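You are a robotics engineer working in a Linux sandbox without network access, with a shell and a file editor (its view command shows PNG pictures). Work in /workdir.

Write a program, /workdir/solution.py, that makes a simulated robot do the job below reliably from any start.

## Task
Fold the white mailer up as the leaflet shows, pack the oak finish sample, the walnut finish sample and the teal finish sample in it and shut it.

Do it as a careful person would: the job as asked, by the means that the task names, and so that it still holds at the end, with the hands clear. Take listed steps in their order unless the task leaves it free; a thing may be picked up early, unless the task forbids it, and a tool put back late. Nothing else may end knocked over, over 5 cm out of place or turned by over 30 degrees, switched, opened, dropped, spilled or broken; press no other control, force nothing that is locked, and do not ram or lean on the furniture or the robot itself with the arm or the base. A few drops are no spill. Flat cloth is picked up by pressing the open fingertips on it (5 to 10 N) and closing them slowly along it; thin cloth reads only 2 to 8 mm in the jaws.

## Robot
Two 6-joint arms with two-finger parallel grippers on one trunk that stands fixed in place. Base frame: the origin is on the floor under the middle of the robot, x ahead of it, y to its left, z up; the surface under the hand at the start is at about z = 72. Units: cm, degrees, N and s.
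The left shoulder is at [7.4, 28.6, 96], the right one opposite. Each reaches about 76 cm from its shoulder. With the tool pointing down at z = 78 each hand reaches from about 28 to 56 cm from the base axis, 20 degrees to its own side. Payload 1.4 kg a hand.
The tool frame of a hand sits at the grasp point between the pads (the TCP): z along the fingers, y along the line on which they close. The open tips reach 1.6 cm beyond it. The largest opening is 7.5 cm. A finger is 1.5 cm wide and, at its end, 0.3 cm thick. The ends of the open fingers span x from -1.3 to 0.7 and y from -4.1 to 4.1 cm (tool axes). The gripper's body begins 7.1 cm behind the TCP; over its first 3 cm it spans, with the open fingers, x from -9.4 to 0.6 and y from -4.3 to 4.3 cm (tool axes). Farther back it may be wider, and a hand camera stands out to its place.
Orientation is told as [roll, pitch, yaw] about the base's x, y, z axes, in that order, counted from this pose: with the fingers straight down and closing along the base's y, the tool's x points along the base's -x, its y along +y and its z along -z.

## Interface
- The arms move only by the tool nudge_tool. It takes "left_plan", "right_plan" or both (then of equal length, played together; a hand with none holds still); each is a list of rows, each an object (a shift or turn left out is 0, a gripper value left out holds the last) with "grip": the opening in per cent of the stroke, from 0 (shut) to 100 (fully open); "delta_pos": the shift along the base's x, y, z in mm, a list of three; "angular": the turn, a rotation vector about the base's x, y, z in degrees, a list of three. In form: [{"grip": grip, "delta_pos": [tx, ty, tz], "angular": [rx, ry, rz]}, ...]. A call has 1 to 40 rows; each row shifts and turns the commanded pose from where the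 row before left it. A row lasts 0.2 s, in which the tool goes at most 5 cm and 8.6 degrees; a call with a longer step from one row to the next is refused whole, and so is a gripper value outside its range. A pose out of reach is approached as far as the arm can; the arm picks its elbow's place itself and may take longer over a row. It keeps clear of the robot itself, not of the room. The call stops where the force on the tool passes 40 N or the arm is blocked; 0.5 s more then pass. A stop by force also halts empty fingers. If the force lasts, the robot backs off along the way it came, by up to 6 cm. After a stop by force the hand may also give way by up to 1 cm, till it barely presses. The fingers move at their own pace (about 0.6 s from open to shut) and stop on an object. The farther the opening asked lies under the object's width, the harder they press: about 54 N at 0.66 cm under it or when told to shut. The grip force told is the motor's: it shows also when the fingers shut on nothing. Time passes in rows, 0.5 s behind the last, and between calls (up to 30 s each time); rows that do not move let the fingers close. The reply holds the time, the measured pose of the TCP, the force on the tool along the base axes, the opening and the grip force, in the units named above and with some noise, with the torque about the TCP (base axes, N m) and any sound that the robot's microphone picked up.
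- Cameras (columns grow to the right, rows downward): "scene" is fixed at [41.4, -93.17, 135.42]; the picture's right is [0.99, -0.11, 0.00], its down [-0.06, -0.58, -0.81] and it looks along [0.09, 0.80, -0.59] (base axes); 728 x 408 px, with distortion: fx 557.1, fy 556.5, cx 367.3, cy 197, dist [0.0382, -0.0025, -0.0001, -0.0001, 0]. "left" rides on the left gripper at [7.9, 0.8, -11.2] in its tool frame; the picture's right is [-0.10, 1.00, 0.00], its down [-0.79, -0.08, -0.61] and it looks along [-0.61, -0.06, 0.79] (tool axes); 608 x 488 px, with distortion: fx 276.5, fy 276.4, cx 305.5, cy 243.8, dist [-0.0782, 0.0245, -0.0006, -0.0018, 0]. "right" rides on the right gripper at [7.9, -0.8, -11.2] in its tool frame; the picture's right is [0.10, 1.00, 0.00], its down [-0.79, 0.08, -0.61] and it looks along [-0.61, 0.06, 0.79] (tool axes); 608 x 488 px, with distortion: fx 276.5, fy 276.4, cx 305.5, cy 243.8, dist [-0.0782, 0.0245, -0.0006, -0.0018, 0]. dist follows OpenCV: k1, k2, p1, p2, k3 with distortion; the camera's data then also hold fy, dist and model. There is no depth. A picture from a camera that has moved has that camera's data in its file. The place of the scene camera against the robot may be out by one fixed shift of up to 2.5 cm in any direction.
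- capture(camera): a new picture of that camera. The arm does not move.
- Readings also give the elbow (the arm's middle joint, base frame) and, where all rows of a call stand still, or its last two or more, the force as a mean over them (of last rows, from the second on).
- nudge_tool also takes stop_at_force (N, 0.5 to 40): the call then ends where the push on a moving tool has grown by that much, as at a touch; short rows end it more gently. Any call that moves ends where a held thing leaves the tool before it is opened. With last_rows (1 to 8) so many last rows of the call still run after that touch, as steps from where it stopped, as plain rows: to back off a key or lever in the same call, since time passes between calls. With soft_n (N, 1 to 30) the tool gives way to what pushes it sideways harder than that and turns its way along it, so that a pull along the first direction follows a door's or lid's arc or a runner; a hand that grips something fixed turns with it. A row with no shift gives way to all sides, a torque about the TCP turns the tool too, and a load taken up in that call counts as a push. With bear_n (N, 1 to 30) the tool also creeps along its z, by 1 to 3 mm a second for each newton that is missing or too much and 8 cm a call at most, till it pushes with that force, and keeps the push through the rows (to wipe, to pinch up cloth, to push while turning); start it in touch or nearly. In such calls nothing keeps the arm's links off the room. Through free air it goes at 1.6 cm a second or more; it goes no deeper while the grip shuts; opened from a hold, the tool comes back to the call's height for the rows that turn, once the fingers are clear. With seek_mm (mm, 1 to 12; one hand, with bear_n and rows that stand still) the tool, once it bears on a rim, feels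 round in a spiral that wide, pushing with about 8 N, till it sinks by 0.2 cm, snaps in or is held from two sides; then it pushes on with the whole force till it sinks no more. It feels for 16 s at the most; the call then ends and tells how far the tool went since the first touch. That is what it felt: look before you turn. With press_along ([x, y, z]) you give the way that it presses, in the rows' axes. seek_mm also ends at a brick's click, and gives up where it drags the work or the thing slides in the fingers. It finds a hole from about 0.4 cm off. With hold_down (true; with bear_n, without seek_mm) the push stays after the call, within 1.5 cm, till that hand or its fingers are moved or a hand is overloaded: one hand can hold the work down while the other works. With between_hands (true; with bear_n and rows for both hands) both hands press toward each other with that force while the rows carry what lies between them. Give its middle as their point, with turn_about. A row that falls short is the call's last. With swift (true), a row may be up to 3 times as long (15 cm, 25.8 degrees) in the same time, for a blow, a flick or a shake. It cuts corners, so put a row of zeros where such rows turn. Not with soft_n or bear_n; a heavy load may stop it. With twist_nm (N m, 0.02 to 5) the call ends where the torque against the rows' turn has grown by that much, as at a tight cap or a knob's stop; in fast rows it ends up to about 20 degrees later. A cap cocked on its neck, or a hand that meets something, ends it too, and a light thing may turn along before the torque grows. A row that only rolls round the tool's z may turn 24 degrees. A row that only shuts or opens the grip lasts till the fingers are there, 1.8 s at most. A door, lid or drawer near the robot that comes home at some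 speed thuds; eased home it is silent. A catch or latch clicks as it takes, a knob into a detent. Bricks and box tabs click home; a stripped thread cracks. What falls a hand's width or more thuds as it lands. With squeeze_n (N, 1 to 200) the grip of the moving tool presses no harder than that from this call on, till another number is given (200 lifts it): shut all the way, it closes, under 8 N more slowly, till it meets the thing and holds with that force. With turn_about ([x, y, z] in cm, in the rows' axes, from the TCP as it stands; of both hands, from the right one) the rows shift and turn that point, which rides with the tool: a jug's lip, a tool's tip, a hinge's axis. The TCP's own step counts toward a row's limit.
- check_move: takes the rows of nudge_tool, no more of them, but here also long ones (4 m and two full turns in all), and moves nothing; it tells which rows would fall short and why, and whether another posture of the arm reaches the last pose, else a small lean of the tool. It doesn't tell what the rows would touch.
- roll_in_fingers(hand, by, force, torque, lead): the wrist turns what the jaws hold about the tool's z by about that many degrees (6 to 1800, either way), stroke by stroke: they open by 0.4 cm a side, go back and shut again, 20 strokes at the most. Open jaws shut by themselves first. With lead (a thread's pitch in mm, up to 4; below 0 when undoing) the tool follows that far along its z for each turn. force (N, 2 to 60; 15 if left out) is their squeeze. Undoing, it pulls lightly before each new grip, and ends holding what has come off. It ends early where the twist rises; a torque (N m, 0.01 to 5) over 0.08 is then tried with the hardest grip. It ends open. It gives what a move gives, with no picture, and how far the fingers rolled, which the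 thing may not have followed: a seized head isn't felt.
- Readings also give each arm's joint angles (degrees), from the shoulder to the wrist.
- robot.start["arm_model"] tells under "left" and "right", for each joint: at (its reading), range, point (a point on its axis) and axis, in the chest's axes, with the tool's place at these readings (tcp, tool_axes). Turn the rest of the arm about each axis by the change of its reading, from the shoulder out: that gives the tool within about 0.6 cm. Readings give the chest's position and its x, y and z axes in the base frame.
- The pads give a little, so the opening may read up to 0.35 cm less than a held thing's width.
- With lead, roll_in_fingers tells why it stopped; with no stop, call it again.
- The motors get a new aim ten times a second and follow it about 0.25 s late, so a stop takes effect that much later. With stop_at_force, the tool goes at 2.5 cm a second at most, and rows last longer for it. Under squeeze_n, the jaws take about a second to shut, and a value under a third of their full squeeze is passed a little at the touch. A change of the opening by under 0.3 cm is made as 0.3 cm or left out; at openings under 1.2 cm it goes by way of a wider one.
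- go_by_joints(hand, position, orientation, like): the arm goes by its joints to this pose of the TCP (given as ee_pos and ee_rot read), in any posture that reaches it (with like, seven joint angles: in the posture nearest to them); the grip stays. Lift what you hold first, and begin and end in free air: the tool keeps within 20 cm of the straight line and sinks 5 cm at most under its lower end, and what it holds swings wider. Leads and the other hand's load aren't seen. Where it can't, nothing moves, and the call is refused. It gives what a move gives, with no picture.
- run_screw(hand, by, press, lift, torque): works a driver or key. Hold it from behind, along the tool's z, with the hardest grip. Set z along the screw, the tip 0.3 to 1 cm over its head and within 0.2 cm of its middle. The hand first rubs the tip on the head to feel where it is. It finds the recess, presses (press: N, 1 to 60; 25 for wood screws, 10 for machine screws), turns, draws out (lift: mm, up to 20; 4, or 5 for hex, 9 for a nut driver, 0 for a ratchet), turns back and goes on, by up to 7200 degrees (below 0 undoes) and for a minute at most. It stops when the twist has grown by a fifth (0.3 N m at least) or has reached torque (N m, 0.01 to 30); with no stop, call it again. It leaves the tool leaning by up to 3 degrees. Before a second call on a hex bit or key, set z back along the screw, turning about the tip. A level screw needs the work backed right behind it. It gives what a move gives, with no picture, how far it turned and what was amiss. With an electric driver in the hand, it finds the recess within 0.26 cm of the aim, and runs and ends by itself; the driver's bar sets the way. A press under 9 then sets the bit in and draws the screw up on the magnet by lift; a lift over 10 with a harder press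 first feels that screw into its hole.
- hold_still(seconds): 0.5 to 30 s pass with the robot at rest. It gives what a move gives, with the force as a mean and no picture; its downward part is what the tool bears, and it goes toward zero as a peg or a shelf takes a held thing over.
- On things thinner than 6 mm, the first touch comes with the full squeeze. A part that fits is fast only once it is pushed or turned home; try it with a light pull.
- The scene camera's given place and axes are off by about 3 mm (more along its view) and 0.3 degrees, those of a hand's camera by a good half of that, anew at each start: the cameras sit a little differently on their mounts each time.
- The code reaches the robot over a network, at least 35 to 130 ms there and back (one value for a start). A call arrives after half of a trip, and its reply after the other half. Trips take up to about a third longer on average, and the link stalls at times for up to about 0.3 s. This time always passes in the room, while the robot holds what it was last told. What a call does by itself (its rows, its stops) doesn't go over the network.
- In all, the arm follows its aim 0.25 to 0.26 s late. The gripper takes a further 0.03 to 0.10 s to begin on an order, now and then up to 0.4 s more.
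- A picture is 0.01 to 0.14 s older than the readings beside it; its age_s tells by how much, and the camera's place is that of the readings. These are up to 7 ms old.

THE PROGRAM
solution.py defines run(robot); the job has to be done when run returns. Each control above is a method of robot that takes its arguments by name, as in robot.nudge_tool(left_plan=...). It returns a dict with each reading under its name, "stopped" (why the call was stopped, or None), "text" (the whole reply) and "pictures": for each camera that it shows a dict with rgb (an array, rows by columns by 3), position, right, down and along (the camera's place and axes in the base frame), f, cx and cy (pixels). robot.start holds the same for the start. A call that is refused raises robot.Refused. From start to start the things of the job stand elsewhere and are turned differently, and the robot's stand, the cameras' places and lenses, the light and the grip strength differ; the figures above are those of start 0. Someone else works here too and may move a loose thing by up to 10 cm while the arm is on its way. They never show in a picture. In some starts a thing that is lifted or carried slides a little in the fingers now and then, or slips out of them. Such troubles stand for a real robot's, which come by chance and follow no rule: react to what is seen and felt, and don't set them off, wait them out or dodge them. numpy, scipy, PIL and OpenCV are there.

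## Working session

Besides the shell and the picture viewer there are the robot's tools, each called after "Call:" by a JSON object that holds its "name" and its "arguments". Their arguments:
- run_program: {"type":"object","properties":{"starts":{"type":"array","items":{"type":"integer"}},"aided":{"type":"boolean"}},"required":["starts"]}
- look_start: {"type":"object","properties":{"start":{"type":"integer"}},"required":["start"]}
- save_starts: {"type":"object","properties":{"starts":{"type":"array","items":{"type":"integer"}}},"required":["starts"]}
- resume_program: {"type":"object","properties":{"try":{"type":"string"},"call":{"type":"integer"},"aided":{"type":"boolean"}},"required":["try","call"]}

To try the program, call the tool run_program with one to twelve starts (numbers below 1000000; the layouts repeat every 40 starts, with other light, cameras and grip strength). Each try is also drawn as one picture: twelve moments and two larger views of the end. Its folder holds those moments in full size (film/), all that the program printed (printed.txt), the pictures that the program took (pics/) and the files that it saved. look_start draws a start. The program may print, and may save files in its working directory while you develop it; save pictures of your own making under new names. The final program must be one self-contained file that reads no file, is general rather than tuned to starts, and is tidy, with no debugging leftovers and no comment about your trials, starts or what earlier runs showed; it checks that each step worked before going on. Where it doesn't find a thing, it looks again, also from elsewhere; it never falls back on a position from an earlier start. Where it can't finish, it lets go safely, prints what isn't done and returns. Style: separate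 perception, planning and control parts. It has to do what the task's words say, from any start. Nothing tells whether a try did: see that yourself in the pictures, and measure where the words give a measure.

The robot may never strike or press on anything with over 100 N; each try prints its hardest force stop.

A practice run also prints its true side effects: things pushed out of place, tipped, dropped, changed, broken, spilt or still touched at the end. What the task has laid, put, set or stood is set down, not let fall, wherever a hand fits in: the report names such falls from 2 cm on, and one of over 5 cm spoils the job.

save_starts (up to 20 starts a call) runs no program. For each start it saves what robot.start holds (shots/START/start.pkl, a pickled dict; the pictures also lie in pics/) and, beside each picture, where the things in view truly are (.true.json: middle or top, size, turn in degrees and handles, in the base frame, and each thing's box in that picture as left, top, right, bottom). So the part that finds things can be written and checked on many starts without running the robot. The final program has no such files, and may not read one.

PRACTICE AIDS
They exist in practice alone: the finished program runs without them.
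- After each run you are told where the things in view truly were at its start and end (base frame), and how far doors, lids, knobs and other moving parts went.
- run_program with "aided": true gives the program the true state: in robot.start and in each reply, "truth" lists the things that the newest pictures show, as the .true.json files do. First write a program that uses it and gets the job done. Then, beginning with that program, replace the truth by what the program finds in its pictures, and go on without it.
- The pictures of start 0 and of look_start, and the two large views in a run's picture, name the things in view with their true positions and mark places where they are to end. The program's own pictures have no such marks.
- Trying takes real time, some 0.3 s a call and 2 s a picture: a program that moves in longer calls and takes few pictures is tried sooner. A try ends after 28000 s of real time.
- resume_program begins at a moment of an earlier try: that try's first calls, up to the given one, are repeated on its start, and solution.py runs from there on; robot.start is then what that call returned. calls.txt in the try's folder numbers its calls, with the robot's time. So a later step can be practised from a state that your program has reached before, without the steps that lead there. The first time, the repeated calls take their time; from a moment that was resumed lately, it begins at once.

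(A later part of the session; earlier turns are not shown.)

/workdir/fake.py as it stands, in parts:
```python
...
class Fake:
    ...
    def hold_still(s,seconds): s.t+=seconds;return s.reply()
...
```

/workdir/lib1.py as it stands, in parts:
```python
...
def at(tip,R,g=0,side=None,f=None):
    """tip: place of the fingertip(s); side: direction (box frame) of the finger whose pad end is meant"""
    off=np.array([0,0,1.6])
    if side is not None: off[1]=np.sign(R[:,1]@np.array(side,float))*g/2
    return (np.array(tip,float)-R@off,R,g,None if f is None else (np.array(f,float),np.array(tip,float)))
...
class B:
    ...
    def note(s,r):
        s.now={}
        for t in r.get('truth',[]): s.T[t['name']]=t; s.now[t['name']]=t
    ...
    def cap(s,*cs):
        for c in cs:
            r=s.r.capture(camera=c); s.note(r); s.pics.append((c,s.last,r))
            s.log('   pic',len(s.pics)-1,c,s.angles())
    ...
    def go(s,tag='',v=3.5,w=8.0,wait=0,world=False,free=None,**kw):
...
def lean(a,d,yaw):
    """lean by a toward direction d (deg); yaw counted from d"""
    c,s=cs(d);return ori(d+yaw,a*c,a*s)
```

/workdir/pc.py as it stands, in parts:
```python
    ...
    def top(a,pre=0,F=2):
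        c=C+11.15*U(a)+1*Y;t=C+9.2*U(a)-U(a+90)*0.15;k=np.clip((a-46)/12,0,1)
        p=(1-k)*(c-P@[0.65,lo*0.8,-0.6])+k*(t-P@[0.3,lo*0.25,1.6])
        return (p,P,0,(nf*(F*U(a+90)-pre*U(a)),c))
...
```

```bash
cd /workdir; ls; cat resume.py; cat e14.py; cat pc.py
```

```text
blank.py
e1.py
e10.py
e11.py
e12.py
e13.py
e14.py
e2.py
e3.py
e4.py
e5.py
e6.py
e6b.py
e7.py
e8.py
e9.py
fake.py
lg.sh
lg2.sh
lg3.sh
lib0.py
lib1.py
mk.sh
model.py
pb.py
pc.py
pics
res.py
resume.py
runs
shots
solution.py
start0
tmp
RESUME={'cmd': {'left': ([38.58, 21.35, 77.95], [[-0.577725, -0.098737, 0.810237], [-0.042426, 0.994947, 0.090995], [-0.815128, 0.018196, -0.578995]]), 'right': ([39.0678, 2.9078, 92.0939], [[0.716787, -0.207121, 0.665821], [-0.683273, -0.018121, 0.729938], [-0.13912, -0.978148, -0.154508]])}, 'o': [42.2, 11.8, 72.0], 'hd': 5.0, 'g': {'left': 0.0, 'right': 2.4}, 'A': {'fw': 90, 'bw': 90, 'rbe': 90, 'rfe': 90, 'row': 90, 'rwt': 90, 'riw': 90, 'lbe': 90, 'lfe': 90, 'low': 90, 'lwt': 90, 'liw': 90, 'llw': 89, 'rlw': 89, 'tuck': 88}}
def main(b):
    b.A=dict(fw=90,bw=90,rbe=90,rfe=90,row=90,rwt=90,riw=90,lbe=90,lfe=90,low=90,lwt=90,liw=90,llw=89,rlw=89,tuck=85)
    b.go("away",R=[at([-5,-12,16],lean(60,-125,140)),at([-7,-10,12],lean(55,-116,-150)),at([-7,-8,10],lean(55,-116,-95))],free="")
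    unwall(b,1)
    b.cap('left','right');b.sync()
    shut(b)
def flat(s,psi,l=65): return lean(l,s*(90+psi),s*-180+0)@np.eye(3) if 0 else rot(Z,s*psi)@ori(0,0,s*l)
def wing(b,s,dwell=8):
    H='L' if s>0 else 'R';k='lr'[s<0]+'lw';n=s*Y;u=-X
    pose=lambda a:flat(s,np.interp(a,[0,45,90,165],[15,35,30,60]))
    def W(a,F,off=0.5):
        c,sn=cs(a);hinge=np.array([np.interp(a,[0,25,70,110],[5.65,5.0,5.1,5.9]),s*8.75,12.6]);r=np.interp(a,[0,30,110,140],[3.8,4.6,4.6,4.2])
        return at(hinge+r*(n*c+u*sn)+off*(n*sn-u*c),pose(a),f=F*(u*c-n*sn)*(not b.fake))
    p=W(0,0,2.4)
    b.go('w0',**{H:[at([3,s*20,13],pose(0)),at([8,s*17,12.6],pose(0)),p]},free='')
    for A in ((0,15,30),(45,60),(75,90),(105,120),(135,150),(160,)): b.go(k,**{H:[W(a,2.3) for a in A]},v=1.5,free=k)
    b.note(b.r.hold_still(seconds=dwell));b.log('dwell',b.angles());b.A[k]=88
    b.go('w1',**{H:[W(a,0,1) for a in (150,125,100,75)]},v=2.5,free=k)
    b.go('w2',**{H:at([-1,s*15,14],pose(70))},free=k)
def unwall(b,s):
    H='L' if s>0 else 'R';h=HN[H];p,R=b.meas(h);p,R=b.Q.T@(p-b.o),b.Q.T@R
    b.go('un0',**{H:(p,R,0,None)},v=1,w=3,wait=1)
    b.go('un1',**{H:[(p,R,3,None)]},wait=2)
    b.go('un2',**{H:[(p+[0,0,5],R,3,None),(p+[-1,s*5,10],flat(s,45,50),3,None)]},v=2.5,free='low liw lwt row riw rwt lbe lfe rbe rfe')
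def corner(b,s):
    H='L' if s>0 else 'R';P=ori(0,-54,0);p=np.array([-1.6,s*9.5,4.8])
    b.go('c0',**{H:[at(p+[-4,s*5,8],P,3.5),at(p+[-1.5,0,5],P,3.5),at(p,P,3.5)]},v=2.5,free='low liw lwt row riw rwt lbe lfe rbe rfe')
    b.go('c1',**{H:at(p,P,0)},wait=4,squeeze_n=30)
    return grabbed(b,s)
def frame(z,x): z=unit(z);x=unit(x-z*(x@z));return np.column_stack([x,np.cross(z,x),z])
def sample(b,name,level):
    c=[(36.9,-24.5),(45.8,-25),(54.8,-25.6)][level];yaw=86;R=rot(Z,yaw)@ori(0,-35,0)
    p=np.array([c[0],c[1],73.9])
    b.go('p0',R=[at(p+12*Z,R,7.3),at(p+3*Z,R,7.3)],world=True)
    b.cap('right')
    b.go('p1',R=at(p,R,7.3),world=True,v=1.5,wait=1)
    b.go('p2',R=at(p,R,0),world=True,wait=4,squeeze_n=25)
    b.go('p3',R=at(p+9*Z,R,0),world=True)
    P=ori(0,-35,0);q=np.array([0.7,-1,0.3+1.6*level+0.5])
    b.go('p4',R=[at([-2,-16,10],ori(30,-25,-10),0),at([-0.5,-1,10],P,0),at(q+1.2*Z,P,0)],free='')
    b.go('p5',R=at(q,P,0,f=-2*Z),v=0.7,wait=1)
    b.go('p6',R=at(q,P,6.8),wait=3)
    b.go('p7',R=[at([-0.5,-1,10],P,6.8),at([-2,-16,11],ori(30,-25,-10),7)],free='')
    b.cap('left');b.log(name,b.now.get(name+' finish sample'))
def tuck(b):
    C=np.array([5.65,0,17.65]);U=lambda a:-X*cs(a)[1]+Z*cs(a)[0];nf=not b.fake
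    def pose(a): c,s=cs(np.interp(a,[0,50],[56,42]));z=-c*U(a)+s*Y;return frame(z,-U(a))
    W=lambda a,g,d=0:at(C+3.9*U(a)-3.5*Y-d*pose(a)[:,2]+Z*np.interp(a,[0,90],[0.5,1.0]),pose(a),g)
    b.go('t0',R=[at([0,-18,22],pose(10),4),W(0,4,7),W(0,4)],v=2.5,free='tuck')
    b.go('t1',R=W(0,0),wait=4,squeeze_n=20)
    for a in (30,60): b.go('t2',R=[W(a-20,0),W(a-10,0),W(a,0)],w=5,free='tuck')
    b.go('t2',R=[W(70,0),W(80,0)],w=5,wait=2,free='tuck')
    bias=nf*(tipm(b,'R')-(C+3.9*U(80)-3.5*Y))*[0,0,1];b.log('bias',bias)
    P=pose(78);g=2.4;h=C-3.5*Y+0.3*X+bias
    Q=lambda a,F,g=g,r=4.1,am=None:at(h+r*U(a)-0.15*U(a+90),P,g,Z,f=F*U((a if am is None else am)+90)*nf)
    b.go('t3',R=[Q(82,3,0.8),Q(84,5)],v=0.6,wait=1,free='tuck',squeeze_n=200)
    a=82;F=5.5
    for k in range(12):
        t=min(a+15,160);b.go('tuck',R=Q(t,F,am=(a+t)/2),v=0.8,wait=1,free='tuck lid')
        p,R=b.meas('right');d=b.Q.T@(p+R@[0,np.sign(R[2,1])*g/2,1.6]-b.o)-h
        am=np.degrees(np.arctan2(-d[0],d[2]))%360 if nf else t;rm=np.hypot(d[0],d[2]);stall=F>=11 and am<a+2
        F=np.clip(F+2*np.radians(t-am)*rm,0,11);a=am;b.log('   am %.0f rm %.1f F %.1f'%(am,rm,F))
        if a>=152 or stall: break
    b.note(b.r.hold_still(seconds=8));b.log('dwell',b.angles());b.A['tuck']=88
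    b.go('t5',R=[Q(a,0) for a in (130,105,85)],v=1.5,free='tuck')
    p,R,g,f=Q(85,0);b.go('t6',R=(p-R[:,2]*6,R,g,None),free='tuck')
def shut(b):
    C=np.array([5.65,0,6.65]);U=lambda a:-X*cs(a)[1]+Z*cs(a)[0];P=flat(1,35,52);nf=not b.fake
    lo=-np.sign(P[2,1]);fl='lid fw'
    def top(a,pre=0,F=2):
        c=C+11.15*U(a)+1*Y;t=C+9.2*U(a)-U(a+90)*0.15;k=np.clip((a-46)/12,0,1)
        p=(1-k)*(c-P@[0.65,lo*0.8,-0.6])+k*(t-P@[0.3,lo*0.25,1.6])
        return (p,P,0,(nf*(F*U(a+90)-pre*U(a)),c))
    up=lambda w,d:(w[0]+d,w[1],w[2],None)
    T=lambda x,z,F=0:at([x,-0.5,z+1+1.2*nf],lean(55,-116,-95),f=F*X*nf)
    b.go('h0',R=[T(-8,8),T(-7.5,4.5),T(-6.2,4.2)],L=[up(top(0),[-4,6,5]),up(top(0),[0,0,2.5])],free='fw',squeeze_n=200)
    b.cap('left','right')
    b.go('h1',L=top(0,4,0),v=1,wait=1,free=fl+' fw')
    for A in ((5,10,15),(20,25,30),(35,40,45)):
        b.A['lid']=A[-1];b.go('lid',L=[top(a,np.interp(a,[15,45],[4,1])) for a in A],v=1,free=fl)
    b.cap('left','right')
    b.A['lid']=52;b.go('rise',R=[T(-8.5,5),T(-8.5,11)],L=[top(45,1),top(52)],v=1.5,free=fl)
    b.go('in',R=[T(-6.5,12.5),T(-3.6,12.3,2)],v=1,wait=1,free=fl)
    b.cap('left','right')
    for a,x,z in ((58,-3.8,11.6),(63,-4.1,10.9),(68,-4.5,10.2),(72,-4.8,9.6)):
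        b.A['lid']=a;b.go('lid',L=top(a,0,3),R=T(x,z,1.5),v=1,wait=1,free=fl+' fw tuck')
    b.cap('left','right')
    b.go('out',R=T(-9,9),v=2)
    b.go('lid',L=[top(a) for a in (78,84,90)],v=1,wait=1)
    for F in (6,12,20): b.go('hold',L=top(90,0,F),v=0.7,wait=2)
    b.note(b.r.hold_still(seconds=5))
    b.go('up',L=[top(90,0,0),up(top(90),[0,0,9])],v=1.5)
    b.note(b.r.hold_still(seconds=10));b.cap('left','right','scene')
```

```bash
cd /workdir; cat lib1.py; cat blank.py; cat mk.sh; cat lg.sh lg2.sh lg3.sh
```

```text
import numpy as np, time, pickle
from scipy.spatial.transform import Rotation as Rot
R0=np.diag([-1.,1,-1])
def rmat(rpy): return Rot.from_euler('xyz',rpy,degrees=True).as_matrix()@R0
def unit(v): v=np.array(v,float); return v/np.linalg.norm(v)
def rot(ax,deg): return Rot.from_rotvec(unit(ax)*deg,degrees=True).as_matrix()
def ori(yaw,lx=0,ly=0): return Rot.from_rotvec([-ly,lx,0],degrees=True).as_matrix()@rmat([0,0,yaw])
def cs(a): return np.cos(np.radians(a)),np.sin(np.radians(a))
def extra(r):
    return ' | '.join(l for l in r['text'].split('\n') if not l.startswith(('t:','left_','right_','chest','stops so far','left joints allow','right joints allow')))
def Hm(R=np.eye(3),p=(0,0,0)):
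    T=np.eye(4);T[:3,:3]=R;T[:3,3]=p;return T
class Kin:
    K=np.array([80,80,80,12,10,10.])*100
    def __init__(s,m):
        J=[0,1,3,4,5,6];s.q0=np.array(m['at'])[J];s.lim=np.array(m['range'])[J]
        s.pt=np.array(m['point'])[J]+[0,0,96];s.ax=np.array([unit(m['axis'][j]) for j in J])
        s.T0=Hm(Rot.from_matrix(np.array(m['tool_axes']).T).as_matrix(),np.array(m['tcp'])+[0,0,96])
    def chain(s,q):
        T=np.eye(4);P=[];A=[];Rs=Rot.from_rotvec(s.ax*(q-s.q0)[:,None],degrees=True).as_matrix()
        for i in range(6):
            P.append(T[:3,:3]@s.pt[i]+T[:3,3]);A.append(T[:3,:3]@s.ax[i]);T=T@Hm(Rs[i],s.pt[i]-Rs[i]@s.pt[i])
        return T@s.T0,np.array(P),np.array(A)
    def ik(s,T,q):
        for k in range(30):
            F,P,A=s.chain(q)
            e=np.r_[T[:3,3]-F[:3,3],20*Rot.from_matrix(T[:3,:3]@F[:3,:3].T).as_rotvec()]
            if np.linalg.norm(e)<0.01: break
            Jm=np.vstack([np.cross(A,F[:3,3]-P).T,20*A.T])
            d=np.degrees(np.linalg.solve(Jm.T@Jm+0.5*np.eye(6),Jm.T@e));d*=min(1,25/np.abs(d).max())
            q=np.clip(q+d,s.lim[:,0],s.lim[:,1])
        return q
    def shape(s,p,R,f,tip,q):
        q=s.ik(Hm(R,p),q);T,P,A=s.chain(q)
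        D=s.chain(q+np.degrees(np.cross(A,tip-P)@f/s.K))[0]
        return p+D[:3,3]-T[:3,3],D[:3,:3]@T[:3,:3].T@R
def at(tip,R,g=0,side=None,f=None):
    """tip: place of the fingertip(s); side: direction (box frame) of the finger whose pad end is meant"""
    off=np.array([0,0,1.6])
    if side is not None: off[1]=np.sign(R[:,1]@np.array(side,float))*g/2
    return (np.array(tip,float)-R@off,R,g,None if f is None else (np.array(f,float),np.array(tip,float)))
class Abort(Exception): pass
class B:
    def __init__(s,robot):
        s.fake=type(robot).__name__=='Fake'; s.r=robot; s.last=robot.start; s.want={}; s.A={}; s.kin={h:Kin(AM[h]) for h in ('left','right')}; s.pics=[]; s.rec=[]; s.T={}
        s.cmd={h:s.meas(h) for h in ('left','right')}; s.g={h:s.last[h+'_opening'] for h in s.cmd}
        s.note(robot.start); s.sync()
        if RESUME:
            s.cmd={h:(np.array(p),Rot.from_matrix(R).as_matrix()) for h,(p,R) in RESUME['cmd'].items()}
            if 'o' in RESUME: s.o=np.array(RESUME['o']);s.Q=rot([0,0,1],RESUME['hd']);s.g=dict(RESUME['g']);s.A=dict(RESUME['A'])
            if s.fake: robot.setcmd(s.cmd)
    def sync(s):
        m=s.T.get('white mailer')
        if m: s.o=np.array(list(m['centre'][:2])+[72.0]); s.Q=rot([0,0,1],m['yaw']+90)
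    def meas(s,h): return np.array(s.last[h+'_ee_pos']),rmat(s.last[h+'_ee_rot'])
    def log(s,*a): print(*a,file=open('log.txt','a'))
    def note(s,r):
        s.now={}
        for t in r.get('truth',[]): s.T[t['name']]=t; s.now[t['name']]=t
    def ang(s,n): return s.T.get('white mailer '+n,{}).get('now',np.nan)
    def angles(s):
        m=s.now.get('white mailer',{})
        return (f"M{np.round(s.Q.T@(np.array(m['centre'])-s.o),1)} {m['yaw']:.0f} t{m['tilt']} " if m else '')+' '.join(''.join(w[0] for w in n.split()[2:])+'=%.0f'%t['now'] for n,t in sorted(s.now.items()) if 'now' in t and abs(t['now'])>=0.5)
    def cap(s,*cs):
        for c in cs:
            r=s.r.capture(camera=c); s.note(r); s.pics.append((c,s.last,r))
            s.log('   pic',len(s.pics)-1,c,s.angles())
    def here(s,h,d=(0,0,0),g=None):
        p,R=s.cmd[h]; return (s.Q.T@(p-s.o)+d,s.Q.T@R,s.g[h] if g is None else g,None)
    def go(s,tag='',v=3.5,w=8.0,wait=0,world=False,free=None,**kw):
        tg={h:kw.pop(k) for h,k in (('left','L'),('right','R')) if k in kw}
        tg={h:(t if isinstance(t,list) else [t]) for h,t in tg.items()}
        if not world: s.lt=dict(getattr(s,'lt',{}),**{h:t[-1] for h,t in tg.items()})
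        else: s.lt={h:t for h,t in getattr(s,'lt',{}).items() if h not in tg}
        rows={h:[] for h in tg}
        for k in range(max(len(t) for t in tg.values())):
            n=1;D={}
            for h,ts in tg.items():
                q,Q,g,f=ts[min(k,len(ts)-1)]
                if not world: q,Q=s.o+s.Q@q,s.Q@Q
                s.want[h]=(q,Q)
                if f is not None: q,Q=s.kin[h].shape(q,Q,s.Q@f[0],s.o+s.Q@f[1],np.delete(s.last[h+'_joint angles'],2))
                p,R=s.cmd[h]
                rv=Rot.from_matrix(Q@R.T).as_rotvec(degrees=True)
                n=max(n,int(np.ceil(np.linalg.norm(q-p)/v)),int(np.ceil(np.linalg.norm(rv)/w)))
                D[h]=(q-p,rv,s.g[h],g); s.cmd[h]=(q,Q); s.g[h]=g
            for h in tg:
                d,rv,g0,g=D[h]
                rows[h]+=[dict(delta_pos=(d*10/n).tolist(),angular=(rv/n).tolist(),grip=float(np.clip((g0+(g-g0)*(i+1)/n)/0.075,0,100))) for i in range(n)]
        for h in tg: rows[h]+=[{'delta_pos':[0,0,0]}]*wait
        n=len(next(iter(rows.values())))
        if s.fake: s.r.tag=tag; s.r.obst=None if free is None else {k:v@s.Q.T+s.o for k,v in slabs(s.A).items() if k not in free.split()}
        for i in range(0,n,40):
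            s.last=r=s.r.nudge_tool(**{h+'_plan':rows[h][i:i+40] for h in tg},**kw); s.note(r)
            if r['stopped'] or 'short by' in r['text']: break
        s.rec.append((tag,{h:s.meas(h) for h in s.cmd} if r['stopped'] else dict(s.cmd),r,dict(o=s.o.tolist(),hd=float(heading(s)),g={h:float(g) for h,g in s.g.items()},A=dict(s.A))))
        s.log(tag,'t',r['t'],s.angles(),extra(r))
        for h in tg:
            p,R=s.meas(h)
            s.log('     ',h[0],np.round(s.Q.T@(p+R[:,2]*1.6-s.o),1),'e',np.round(s.Q.T@(p+1.6*R[:,2]-s.want[h][0]-1.6*s.want[h][1][:,2]),1),'F',r[h+'_force'],'o',r[h+'_opening'],r[h+'_finger_force'])
        if r['stopped']: s.cmd={h:s.meas(h) for h in s.cmd}
        if 'short by' in r['text'] or r['stopped'] and tag not in ('hold','touch') and 'left the tool' not in r['text']: raise Abort
        if 'left the tool' in r['text']:
            t=r['text'];r=dict(s.go(tag,v,w,wait,False,free,**{h[0].upper():t for h,t in s.lt.items()},**kw));r['text']+=t
        return r
    def save(s): pickle.dump(s.pics,open('log.pkl','wb'));pickle.dump(s.rec,open('rec.pkl','wb'))
def run(robot):
    b=B(robot)
    try: main(b)
    except Abort: b.cap('scene','left','right')
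    finally: b.save()
AM={'left': {'at': [45.83, 20.93, 0.0, 90.2, 68.76, 90.23, 45.78], 'range': [[-148.0, 173.0], [-88.0, 118.0], [0.0, 0.0], [2.0, 175.0], [-88.0, 88.0], [2.0, 178.0], [-118.0, 118.0]], 'point': [[6.0, 30.0, -4.09], [7.39, 28.56, 0.0], [7.39, 28.56, 0.0], [13.96, 21.8, 24.66], [31.39, 3.86, 21.43], [34.16, 1.02, 14.04], [31.42, 3.85, 10.5]], 'axis': [[0.0, 0.0, -1.0], [0.7172, 0.6968, 0.0], [0.0, 0.0, 0.0], [0.7172, 0.6968, 0.0], [0.7172, 0.6968, 0.0], [0.6968, -0.7172, 0.002], [-0.0043, -0.0013, 1.0]], 'slides': [False, False, False, False, False, False, False], 'tcp': [27.08, 3.88, -2.62], 'tool_axes': [[-1.0, 0.0009, -0.0043], [0.0009, 1.0, 0.0013], [0.0043, 0.0013, -1.0]]}, 'right': {'at': [11.76, 7.69, 0.0, 102.08, 70.19, 89.71, 11.87], 'range': [[-148.0, 173.0], [-88.0, 118.0], [0.0, 0.0], [2.0, 175.0], [-88.0, 88.0], [2.0, 178.0], [-118.0, 118.0]], 'point': [[6.0, -30.0, -4.09], [7.96, -29.59, 0.0], [7.96, -29.59, 0.0], [11.42, -28.87, 26.16], [35.98, -23.76, 23.52], [39.85, -22.95, 16.12], [35.98, -23.74, 12.59]], 'axis': [[0.0, 0.0, 1.0], [-0.2038, 0.979, 0.0], [0.0, 0.0, 0.0], [-0.2038, 0.979, 0.0], [-0.2038, 0.979, 0.0], [-0.979, -0.2038, -0.0006], [-0.0004, 0.0051, -1.0]], 'slides': [False, False, False, False, False, False, False], 'tcp': [31.57, -23.66, -0.51], 'tool_axes': [[-1.0, 0.002, 0.0004], [0.002, 1.0, 0.0051], [-0.0004, 0.0051, -1.0]]}}

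Z=np.array([0,0,1.])
HN=dict(L='left',R='right')
def dz(b,H):
    p,R=b.meas(HN[H]);q,Q=b.want[HN[H]];return p[2]+1.6*R[2,2]-q[2]-1.6*Q[2,2]
def hold(b,H,xy,P,N=20,g=0,z0=6):
    b.go('hold0',**{H:[at([*xy,z0],P,g),at([*xy,1.8],P,g)]})
    for k in range(2):
        if not b.go('hold',**{H:[at([*xy,0.3],P,g),at([*xy,0.3],P,g,f=-N*Z)]},v=0.7)['stopped']: break
    return lambda f=np.zeros(3):at([*xy,0.3],P,g,f=f-N*Z)
def lift(b,H,hinge,n,L,P,name,hd,g=0,F=4.5,up=1.0,top=40,tries=1,v=1.5,cf=0.3,k_=3):
    n=np.array(n,float);t=0.25 if g==0 else 0;O='R' if H=='L' else 'L'
    A=lambda r,z,f=None:at(np.array(hinge,float)+n*(r+t)+Z*z,P,g,n,f)
    def arc(a,F,up): c,s=cs(a);return A(L*c,L*s,-F*(n*c+Z*s)+up*(Z*c-n*s))
    for k in range(tries):
        b.go('over',**{H:[A(L+1,3.5),A(L+1,1.3)]})
        b.go('down',**{H:A(L+1,-0.5)},v=0.7)
        b.go('push',**{H:A(L,0,-F*n-4*Z),O:hd(cf*F*n)},v=1.0)
        for a in np.linspace(0,top,3*k_+1)[1:].reshape(-1,3): b.go('rise',**{H:[arc(x,F,up) for x in a]},v=v)
        b.go('ease',**{H:arc(top,-3,1),O:hd()},v=1.5)
        b.log('RES',k,name,[b.ang(m) for m in name])
        if b.fake or sum(b.ang(m) for m in name)>8: return True
        b.go('back',**{H:A(L+1.3,5)})
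def pol(hinge,n,a,r,off=0):
    """point at radius r on a flap (flat direction n) turned up by a, off toward its outer face"""
    c,s=cs(a);n=np.array(n,float);return np.array(hinge,float)+0.15*Z+r*(n*c+Z*s)+off*(n*s-Z*c)
def tipe(b,H):
    p,R=b.meas(HN[H]);q,Q=b.want[HN[H]];return b.Q.T@(p+1.6*R[:,2]-q-1.6*Q[:,2])
def flick(b,H,hinge,n,L,P,hd,top,F=7.5,v=1.5,tries=4,ff=0.3):
    n=np.array(n,float);O='R' if H=='L' else 'L'
    A=lambda r,z,f=None:at(np.array(hinge,float)+n*r+Z*z,P,7.5,n,f)
    def arc(a,F,up): c,s=cs(a);return A(L*c,L*s,-F*(n*c+Z*s)+up*(Z*c-n*s))
    for k in range(tries):
        b.go('over',**{H:[A(L+1.3,3.5),A(L+1.3,1.3)]})
        b.go('down',**{H:A(L+1.3,-0.5)},v=0.7)
        b.go('push',**{H:A(L,0,-F*n-0.6*F*Z),O:hd(ff*F*n)},v=1.0)
        b.go('rise',**{H:[arc(a,F,1) for a in np.arange(np.degrees(2/L),top+1,np.degrees(1.4/L))]},v=v)
        c,s=cs(top);e=tipe(b,H)@(n*c+Z*s)
        b.log('RES',k,round(e,2))
        b.go('ease',**{H:arc(top,-3,1),O:hd()},v=1.5)
        if b.fake or e>-1.3: return True
        b.go('back',**{H:[A(L+1.3,max(5,L*s)),A(L+1.3,5)]})
def tipm(b,H):
    p,R=b.meas(HN[H]);return b.Q.T@(p+1.6*R[:,2]-b.o)
def swing(b,H,hinge,n,a0,a1,r,pose,F0,Fmax,tag='sw',u=Z,step=14,off=0.4,v=1.5,free=None,ax=lambda a:0):
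    """push a flap round its hinge; the push follows the angle that the fingertip has reached"""
    n=np.array(n,float);u=np.array(u,float);hinge=np.array(hinge,float);a=a0;F=F0;cr=0;stall=0
    rr=r if callable(r) else (lambda a:r)
    for k in range(24):
        t=min(a+step,a1);c,s=cs(t);cm,sm=cs((a+t)/2)
        p=hinge+(rr(t)+cr)*(n*c+u*s)+off*(n*s-u*c)+ax(t)
        b.go(tag,**{H:at(p,pose(t),f=F*(u*cm-n*sm)*(not b.fake))},v=v,free=free)
        d=(p if b.fake else tipm(b,H))-hinge;rm=np.hypot(d@n,d@u);am=(np.degrees(np.arctan2(d@u,d@n)+off/rm)+60)%360-60
        lag=np.radians(t-am)*rm;stall=stall+1 if F>=Fmax and am<a+2 else 0
        F=np.clip(F+1.2*lag,0,Fmax);cr=np.clip(cr+0.6*(rr(am)-rm),-1.5,1.5);a=am
        b.log('   am %.0f rm %.1f F %.1f'%(am,rm,F))
        if a>=a1-3 or stall>=1: break
    return a
J1=dict(L=np.array([6,30,96.]),R=np.array([6,-30,96.]))
def reach(H,p,R,rmax=50.5):
    d=unit((J1[H]-p)*[1,1,0])
    for a in range(0,60,2):
        Q=rot(np.cross(Z,d),a)@R
        if np.linalg.norm(p+Q@[-4.35,0,-25.65]-J1[H])<rmax: break
    return Q
def heading(b): return np.degrees(np.arctan2(b.Q[1,0],b.Q[0,0]))
def stroke(b,c1,turn,N=4.5):
    c0=b.o.copy();c1=np.array([*c1,72.]);b.Q=np.eye(3);b.o=np.zeros(3);T={};n=8
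    for H,sg in (('L',1),('R',-1)):
        P=[c0+(c1-c0)*t+rot(Z,turn*(t-.5))@[0,sg*11,0.3] for t in np.linspace(0,1,n+1)]
        T[H]=(P,[reach(H,p,ori(0,0,sg*12)) for p in P])
    W=lambda i,z=0,f=None:{H:at(P[i]+Z*z,R[i],f=None if f is None else f*unit(P[max(i,1)]-P[max(i,1)-1])-N*Z) for H,(P,R) in T.items()}
    seq=lambda *ws:{H:[w[H] for w in ws] for H in T}
    b.go('over',**seq(W(0,8),W(0,1.5)))
    b.go('down',**seq(W(0),W(0,0,0)),v=0.8)
    b.go('drag',**seq(*[W(i,0,0.4*N) for i in range(n+1)]),v=2,wait=1)
    goal={H:T[H][0][n].copy() for H in T}
    for k in range(3):
        e={H:(goal[H]-T[H][0][n]-tipe(b,H))*[1,1,0] for H in T}
        if max(map(np.linalg.norm,e.values()))<0.4: break
        for H in T: T[H][0][n]+=e[H]*1.2
        b.go('fix',**seq(W(n,0,0.4*N)),v=1,wait=1)
    for H in T: T[H][0][n]=goal[H]
    b.go('up',**seq(W(n,0,0),W(n,1.5),W(n,6)),v=2.5)
    b.cap('scene');b.sync()
def place(b,xy,hd):
    for k in range(4):
        turn=hd-heading(b);n=int(np.ceil(abs(turn)/66))
        if abs(turn)<7 and np.linalg.norm(b.o[:2]-xy)<1.5: break
        c=np.array(xy,float) if n<=1 else np.array([xy[0],max(xy[1]+7,b.o[1])])
        stroke(b,c,turn/max(n,1))
        if b.fake: b.r.T['white mailer'].update(centre=[*c,72.1],yaw=b.r.T['white mailer']['yaw']+turn/max(n,1));b.sync()
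def lean(a,d,yaw):
    """lean by a toward direction d (deg); yaw counted from d"""
    c,s=cs(d);return ori(d+yaw,a*c,a*s)
def _rect(x0,x1,y0,y1): return [(x0,y0),(x1,y0),(x1,y1),(x0,y1)]
def _panels():
    P={'base':(None,None,None,_rect(-5.65,5.65,-9.83,9.83)),
       'fw':('base',(-1,0),5.65,_rect(-12.13,-5.65,-9.49,9.49)),
       'bw':('base',(1,0),5.65,_rect(5.65,12.12,-9.49,9.49)),
       'lid':('bw',(1,0),12.12,_rect(12.12,23.12,-8.75,8.75)),
       'tuck':('lid',(1,0),23.12,[(23.12,-8.35),(27.3,-8.35),(28.45,-7.85),(28.94,-6.7),(28.94,6.7),(28.45,7.85),(27.3,8.35),(23.12,8.35)])}
    for k,s in (('l',1),('r',-1)):
        ear=[(11.9,9.49),(11.8,12.1),(10.3,14.8),(6.4,14.8),(5.95,14.6),(5.9,9.49)]
        P[k+'fe']=('fw',(0,s),9.49,[(-x,s*y) for x,y in ear])
        P[k+'be']=('bw',(0,s),9.49,[(x,s*y) for x,y in ear])
        P[k+'ow']=('base',(0,s),9.83,_rect(-5.7,5.7,s*9.83,s*16.33))
        P[k+'wt']=(k+'ow',(0,s),16.33,_rect(-5.35,5.35,s*16.33,s*17.0))
        P[k+'iw']=(k+'wt',(0,s),17.0,[(-5.35,s*17.0),(5.35,s*17.0),(5.15,s*23.44),(-5.15,s*23.44)])
        P[k+'lw']=('lid',(0,s),8.75,[(x,s*y) for y,x in [(8.75,22.5),(14.35,20.6),(14.35,17.4),(13.5,15.2),(11.75,13.4),(10.2,12.65),(8.75,12.4)]])
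    return P
PANELS=_panels()
def frames(A):
    T={'base':np.eye(4)}
    for k,(par,n,d,_) in PANELS.items():
        if par:
            n=np.array([*n,0.]);R=rot(np.cross(n,[0,0,1]),A.get(k,0));p=n*d+[0,0,.15]
            T[k]=T[par]@Hm(R,p-R@p)
    return T
def slabs(A):
    T=frames(A)
    return {k:np.array([[x,y,z,1] for x,y in PANELS[k][3] for z in (0,.3)])@T[k][:3].T for k in T}
#!/bin/bash
cd /workdir; e=$1; shift; cat resume.py lib1.py blank.py $(for x in ${e//,/ }; do echo $x.py; done) > solution.py; python fake.py "$@"
#!/bin/bash
d=$(ls -d /workdir/runs/* | tail -1); tail -n +${1:-1} $d/log.txt | awk '/^      [lr] /{printf " |%s",$0;next}{printf "\n%s",$0}' | sed 's/  */ /g; s/\[ /[/g; s/, / /g; s/ o 0.0 [0-9.]*//g' | cut -c1-${2:-260}; echo
#!/bin/bash
/workdir/lg.sh 1 400 | grep -v -E '^(down|hold0|park| pic)' | sed -E 's/ \| [lr] \[[^]]*\] e/ e/g; s/ t [0-9.]+ / /; s/ [a-z]+=-?[0-2]\b//g; s/ t0//' | cut -c1-${1:-170} | awk '/^ am/{printf "%s",$0;next}{printf "\n%s",$0}'; echo
#!/bin/bash
/workdir/lg2.sh ${1:-330} | sed -E 's/ ([lr](be|fe|iw|ow|wt)|[fb]w)=(8[5-9]|9[0-5])\b//g'
```

```bash
cd /workdir; python - <<'E'
s=open('pc.py').read()
i=s.index("    b.A['lid']=52;b.go('rise'")
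s=s[:i]+'''    def K(a,t,F,r=3.8,off=0.15):
        return at(C+11*U(a)+r*U(a+t)-off*U(a+t+90)+[0,-0.5,2.2*nf+0.5],lean(55,-116,-95),f=F*U(a+t+90)*nf)
    b.A['lid']=52;b.go('rise',R=[T(-8.5,5),T(-9,10.5)],L=[top(45,1),top(50)],v=1.5,free=fl)
    b.go('in',R=[K(49,80,0,off=2.2),K(49,80,1),K(49,92,3.5)],v=1,wait=1,free=fl+' tuck')
    b.go('in',R=[K(49,104,5),K(49,115,6)],v=1,wait=1,free=fl+' tuck')
    b.cap('left','right')
    for a,t in ((56,115),(62,112),(68,106)):
        b.A['lid']=a;b.go('lid',L=top(a,0,3),R=K(a,t,5,3.4),v=1,wait=1,free=fl+' fw tuck')
    b.cap('left','right')
    b.go('out',R=[K(68,100,0,3,1),T(-9,10)],v=1.5)
    b.go('lid',L=[top(a) for a in (78,84,90)],v=1,wait=1)
    for F in (6,12,20): b.go('hold',L=top(90,0,F),v=0.7,wait=2)
    b.note(b.r.hold_still(seconds=5))
    b.go('up',L=[top(90,0,0),up(top(90),[0,0,9])],v=1.5)
    b.note(b.r.hold_still(seconds=10));b.cap('left','right','scene')
'''
open('pc.py','w').write(s)
E
./mk.sh pb,pc,e14 21 | tail -8
```

```text
!! h1 ik0.0 arms 8.4 cam m5 plat 19.5 x13 low 19.0 rail card 0.4 l.f1 tuck l[  6  23 116  -2  58  60] lim56
!! lid ik0.0 arms 7.0 cam m5 plat 16.6 x13 low 18.7 rail card 0.4 l.f1 tuck l[  7  19 124  -6  58  61] lim51
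!! lid ik0.0 arms 5.7 cam m5 plat 13.9 x13 low 17.5 rail card 0.4 l.f1 tuck l[  8  16 131 -11  59  62] lim44
!! lid ik0.0 arms 5.0 cam m5 plat 11.6 x13 low 15.8 rail card 0.4 l.f1 tuck l[  9  15 138 -18  60  63] lim37
!! rise ik0.0 arms 2.7 cam rail plat 6.1 rail low 7.0 rail card 0.7 l.f1 tuck l[  9  16 140 -20  60  63] lim35 r[ 57  26 134 -35  79 -93] lim24
!! in ik0.0 arms 1.0 cam rail plat 7.2 rail low 12.9 rail card 5.3 r.f1 rlw r[ 52  30 127 -31  75 -96] lim22
!! out ik0.0 arms 1.5 cam rail plat 6.2 rail low 10.0 rail  r[ 57  27 134 -36  79 -93] lim23
time 52
```

Call:
{"name": "resume_program", "arguments": {"try": "064_start21", "call": 286, "aided": true}}

```text
start 21: the program ran to its end; ended at 589 s after 36 calls; force stops 0; side effects: none; picture: runs/069_start21/film.png
truly, at the start (base frame, cm): white mailer middle [40.7, 5.3, 72.1], turned -67.0 degrees; oak finish sample middle [36.9, -24.5, 74.2], turned -94.0 degrees; white mailer inside top [41.0, 5.5, 72.3], turned -67.0 degrees; walnut finish sample middle [45.8, -25.0, 74.2], turned -94.0 degrees; teal finish sample middle [54.8, -25.6, 74.2], turned -94.0 degrees; white mailer front wall middle [32.5, 1.8, 72.1], turned to 0.0 degrees (shut 90.0, open 0.0); white mailer left front ear middle [27.9, 12.9, 72.1], turned to -0.0 degrees (shut 90.0, open 0.0); sample board middle [45.8, -25.0, 72.7], turned -94.0 degrees; white mailer right front ear middle [37.3, -9.2, 72.1], turned to -0.0 degrees (shut 90.0, open 0.0); white mailer left outer wall middle [35.5, 17.3, 72.1], turned to -0.0 degrees (shut 90.0, open 0.0); white mailer right inner wall middle [48.6, -13.3, 72.1], turned to 0.0 degrees (shut 90.0, open 0.0); white mailer left wall top middle [34.1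, 20.6, 72.1], turned to 0.0 degrees (shut 90.0, open 0.0); white mailer right wall top middle [47.2, -10.0, 72.1], turned to 0.0 degrees (shut 90.0, open 0.0); white mailer right outer wall middle [45.8, -6.7, 72.1], turned to -0.0 degrees (shut 90.0, open 0.0); white mailer left inner wall middle [32.7, 23.9, 72.1], turned to 0.0 degrees (shut 90.0, open 0.0); white mailer back wall middle [48.9, 8.8, 72.1], turned to -0.0 degrees (shut 90.0, open 0.0)
truly, at the end (base frame, cm): white mailer middle [42.6, 12.0, 72.1], turned -82.0 degrees; white mailer front wall middle [37.0, 11.2, 75.4], turned to 89.2 degrees (shut 90.0, open 0.0); white mailer tuck flap middle [37.3, 11.3, 75.3], turned to 88.4 degrees (shut 90.0, open 0.0); white mailer lid middle [42.7, 12.0, 78.4], turned to 91.2 degrees (shut 90.0, open 0.0); white mailer right front ear middle [40.8, 2.2, 75.3], turned to 89.5 degrees (shut 90.0, open 0.0); white mailer right wall top middle [44.0, 2.6, 78.7], turned to 87.2 degrees (shut 90.0, open 0.0); white mailer right lid wing middle [44.0, 3.4, 76.0], turned to 89.2 degrees (shut 90.0, open 0.0); white mailer right inner wall middle [43.9, 3.0, 75.5], turned to 92.2 degrees (shut 90.0, open 0.0); white mailer right outer wall middle [44.0, 2.3, 75.4], turned to 89.6 degrees (shut 90.0, open 0.0); white mailer left wall top middle [41.3, 21.5, 78.7], turned to 82.1 degrees (shut 90.0, open 0.0); white mailer left front ear middle [38.2, 21.0, 75.3], turned to 89.5 degrees (shut 90.0, open 0.0); white mailer left lid wing middle [41.5, 20.7, 76.0], turned to 89.1 degrees (shut 90.0, open 0.0); white mailer left inner wall middle [41.4, 21.1, 75.5], turned to 97.2 degrees (shut 90.0, open 0.0); white mailer back wall middle [48.2, 12.8, 75.4], turned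 to 91.2 degrees (shut 90.0, open 0.0); white mailer left outer wall middle [41.3, 21.8, 75.4], turned to 89.6 degrees (shut 90.0, open 0.0); sample board middle [45.8, -25.0, 72.7], turned -94.0 degrees
truly, parts that move: white mailer front wall turns from 90 (shut) to 0 (open) degrees: 0 at the start, 0 to 89.8 on the way, 89.2 at the end; white mailer left front ear turns from 90 (shut) to 0 (open) degrees: -0 at the start, -0 to 89.5 on the way, 89.5 at the end; white mailer right front ear turns from 90 (shut) to 0 (open) degrees: -0 at the start, -0 to 89.5 on the way, 89.5 at the end; white mailer left outer wall turns from 90 (shut) to 0 (open) degrees: -0 at the start, -0 to 89.7 on the way, 89.6 at the end; white mailer right inner wall turns from 90 (shut) to 0 (open) degrees: 0 at the start, 0 to 92.2 on the way, 92.2 at the end; white mailer left wall top turns from 90 (shut) to 0 (open) degrees: 0 at the start, 0 to 82.3 on the way, 82.1 at the end; white mailer right wall top turns from 90 (shut) to 0 (open) degrees: 0 at the start, 0 to 87.2 on the way, 87.2 at the end; white mailer right outer wall turns from 90 (shut) to 0 (open) degrees: -0 at the start, -0 to 89.6 on the way, 89.6 at the end
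```

```bash
cd /workdir; ./lg3.sh 300 | tail -32
```

```text
away M[0.3 0.1 0.2] -84 liw=98 llw=88 lwt=82 rlw=89 e [0.1 -0.3 -1.1] F [-0.5 -0.4 0.5]
un0 M[0.2 -0. 0.2] -84 liw=98 llw=88 lwt=82 rlw=89 e [-0. -0. 0.] F [-0.6 -0.6 0.9] o 0.86 40.4
un1 M[0.2 -0. 0.1] -84 liw=97 llw=88 lwt=82 rlw=89 e [-0.1 -0.1 0. ] F [-0.7 -0.4 0.6] o 2.97 0.1
un2 M[0.2 -0. 0.1] -84 liw=97 llw=88 lwt=82 rlw=89 tf=80 e [-0.5 -0.1 -0.3] F [-0.8 -0.5 -1.2] o 2.97 0.1
h0 M[0.3 0.1 0.1] -84 liw=97 llw=88 rlw=89 tf=80 e [-0.4 -0.2 -0.1] F [-1.3 0.3 -0.8] e [-0.4 0. -1.2] F [-2.2 -1.3 1.2]
h1 M[0.3 0.1 0.2] -84 llw=88 rlw=89 tf=80 e [-0.1 0.1 -0.5] F [0.0 0.6 4.8]
lid M[0.3 0.1 0.1] -84 llw=88 l=12 rlw=89 tf=80 e [0.2 0.1 -0.4] F [2.6 -0.4 1.7]
lid M[0.3 0.1 0.1] -84 llw=88 l=25 rlw=89 tf=80 e [0.5 0.1 -0.1] F [2.1 0.9 2.8]
lid M[0.3 0.1 0.2] -84 llw=88 lwt=82 l=41 rlw=89 tf=80 e [0.2 0.1 -0. ] F [0.7 -0.3 1.5]
rise M[0.2 0.1 0.2] -84 llw=88 lwt=82 l=46 rlw=89 tf=80 e [0. -0.1 0. ] F [1.6 0.3 1.7] e [-0.1 -0.2 -1.4] F [-0.2 -1.1 -1.9]
in M[0.1 0.1 0.1] -83 llw=88 lwt=82 l=46 rlw=89 tf=107 e [-0.1 -0.9 -2. ] F [-2.0 -0.9 1.1]
in M[0.1 0.1 0.1] -83 llw=88 lwt=82 l=46 rlw=89 tf=134 e [0.6 -1.3 -1.6] F [-2.8 -1.0 -0.3]
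lid M[0.2 0.1 0.1] -83 liw=97 llw=88 lwt=82 l=50 rlw=89 tf=133 e [0.2 -0.4 0.3] F [1.1 -0.9 2.1] e [0.8 -1.3 -1.4] F [-2.1 -0.2 -1.1]
lid M[0.3 0.2 0.1] -82 liw=97 llw=88 lwt=82 l=56 rlw=89 tf=133 e [0.2 -0.2 0.3] F [1.9 -0.1 2.0] e [1. -1.3 -1.2] F [-1.4 0.0 -1.3]
lid M[0.3 0.2 0.1] -82 llw=88 lwt=82 l=62 rlw=89 tf=129 e [0.1 -0.2 0.2] F [1.4 -0.5 2.8] e [1.1 -1.2 -1.1] F [-1.5 -0.7 -0.1]
out M[0.3 0.2 0.1] -82 liw=97 llw=88 lwt=82 l=62 rlw=89 tf=106 e [0.1 -0.2 -1.4] F [0.9 0.9 0.0]
lid M[0.3 0.2 0.1] -82 liw=97 llw=89 lwt=82 l=84 rlw=89 tf=95 e [-0.2 -0.1 -0.1] F [0.6 0.4 2.9]
hold M[0.2 0.2 0.1] -82 liw=97 llw=89 lwt=82 l=91 rlw=89 tf=88 e [-0.7 0.5 -1.4] F [0.1 -0.3 1.5]
hold M[0.2 0.2 0.1] -82 liw=97 llw=89 lwt=82 l=91 rlw=89 tf=88 e [-0.7 0.5 -1.5] F [0.4 1.1 7.1]
hold M[0.2 0.2 0.1] -82 liw=97 llw=89 lwt=82 l=91 rlw=89 tf=88 e [-0.7 0.8 -1.7] F [0.4 -1.1 13.7]
up M[0.2 0.2 0.1] -82 liw=97 llw=89 lwt=82 l=91 rlw=89 tf=88 e [-0.3 -0.1 -0.3] F [-1.7 0.5 -0.6]
```

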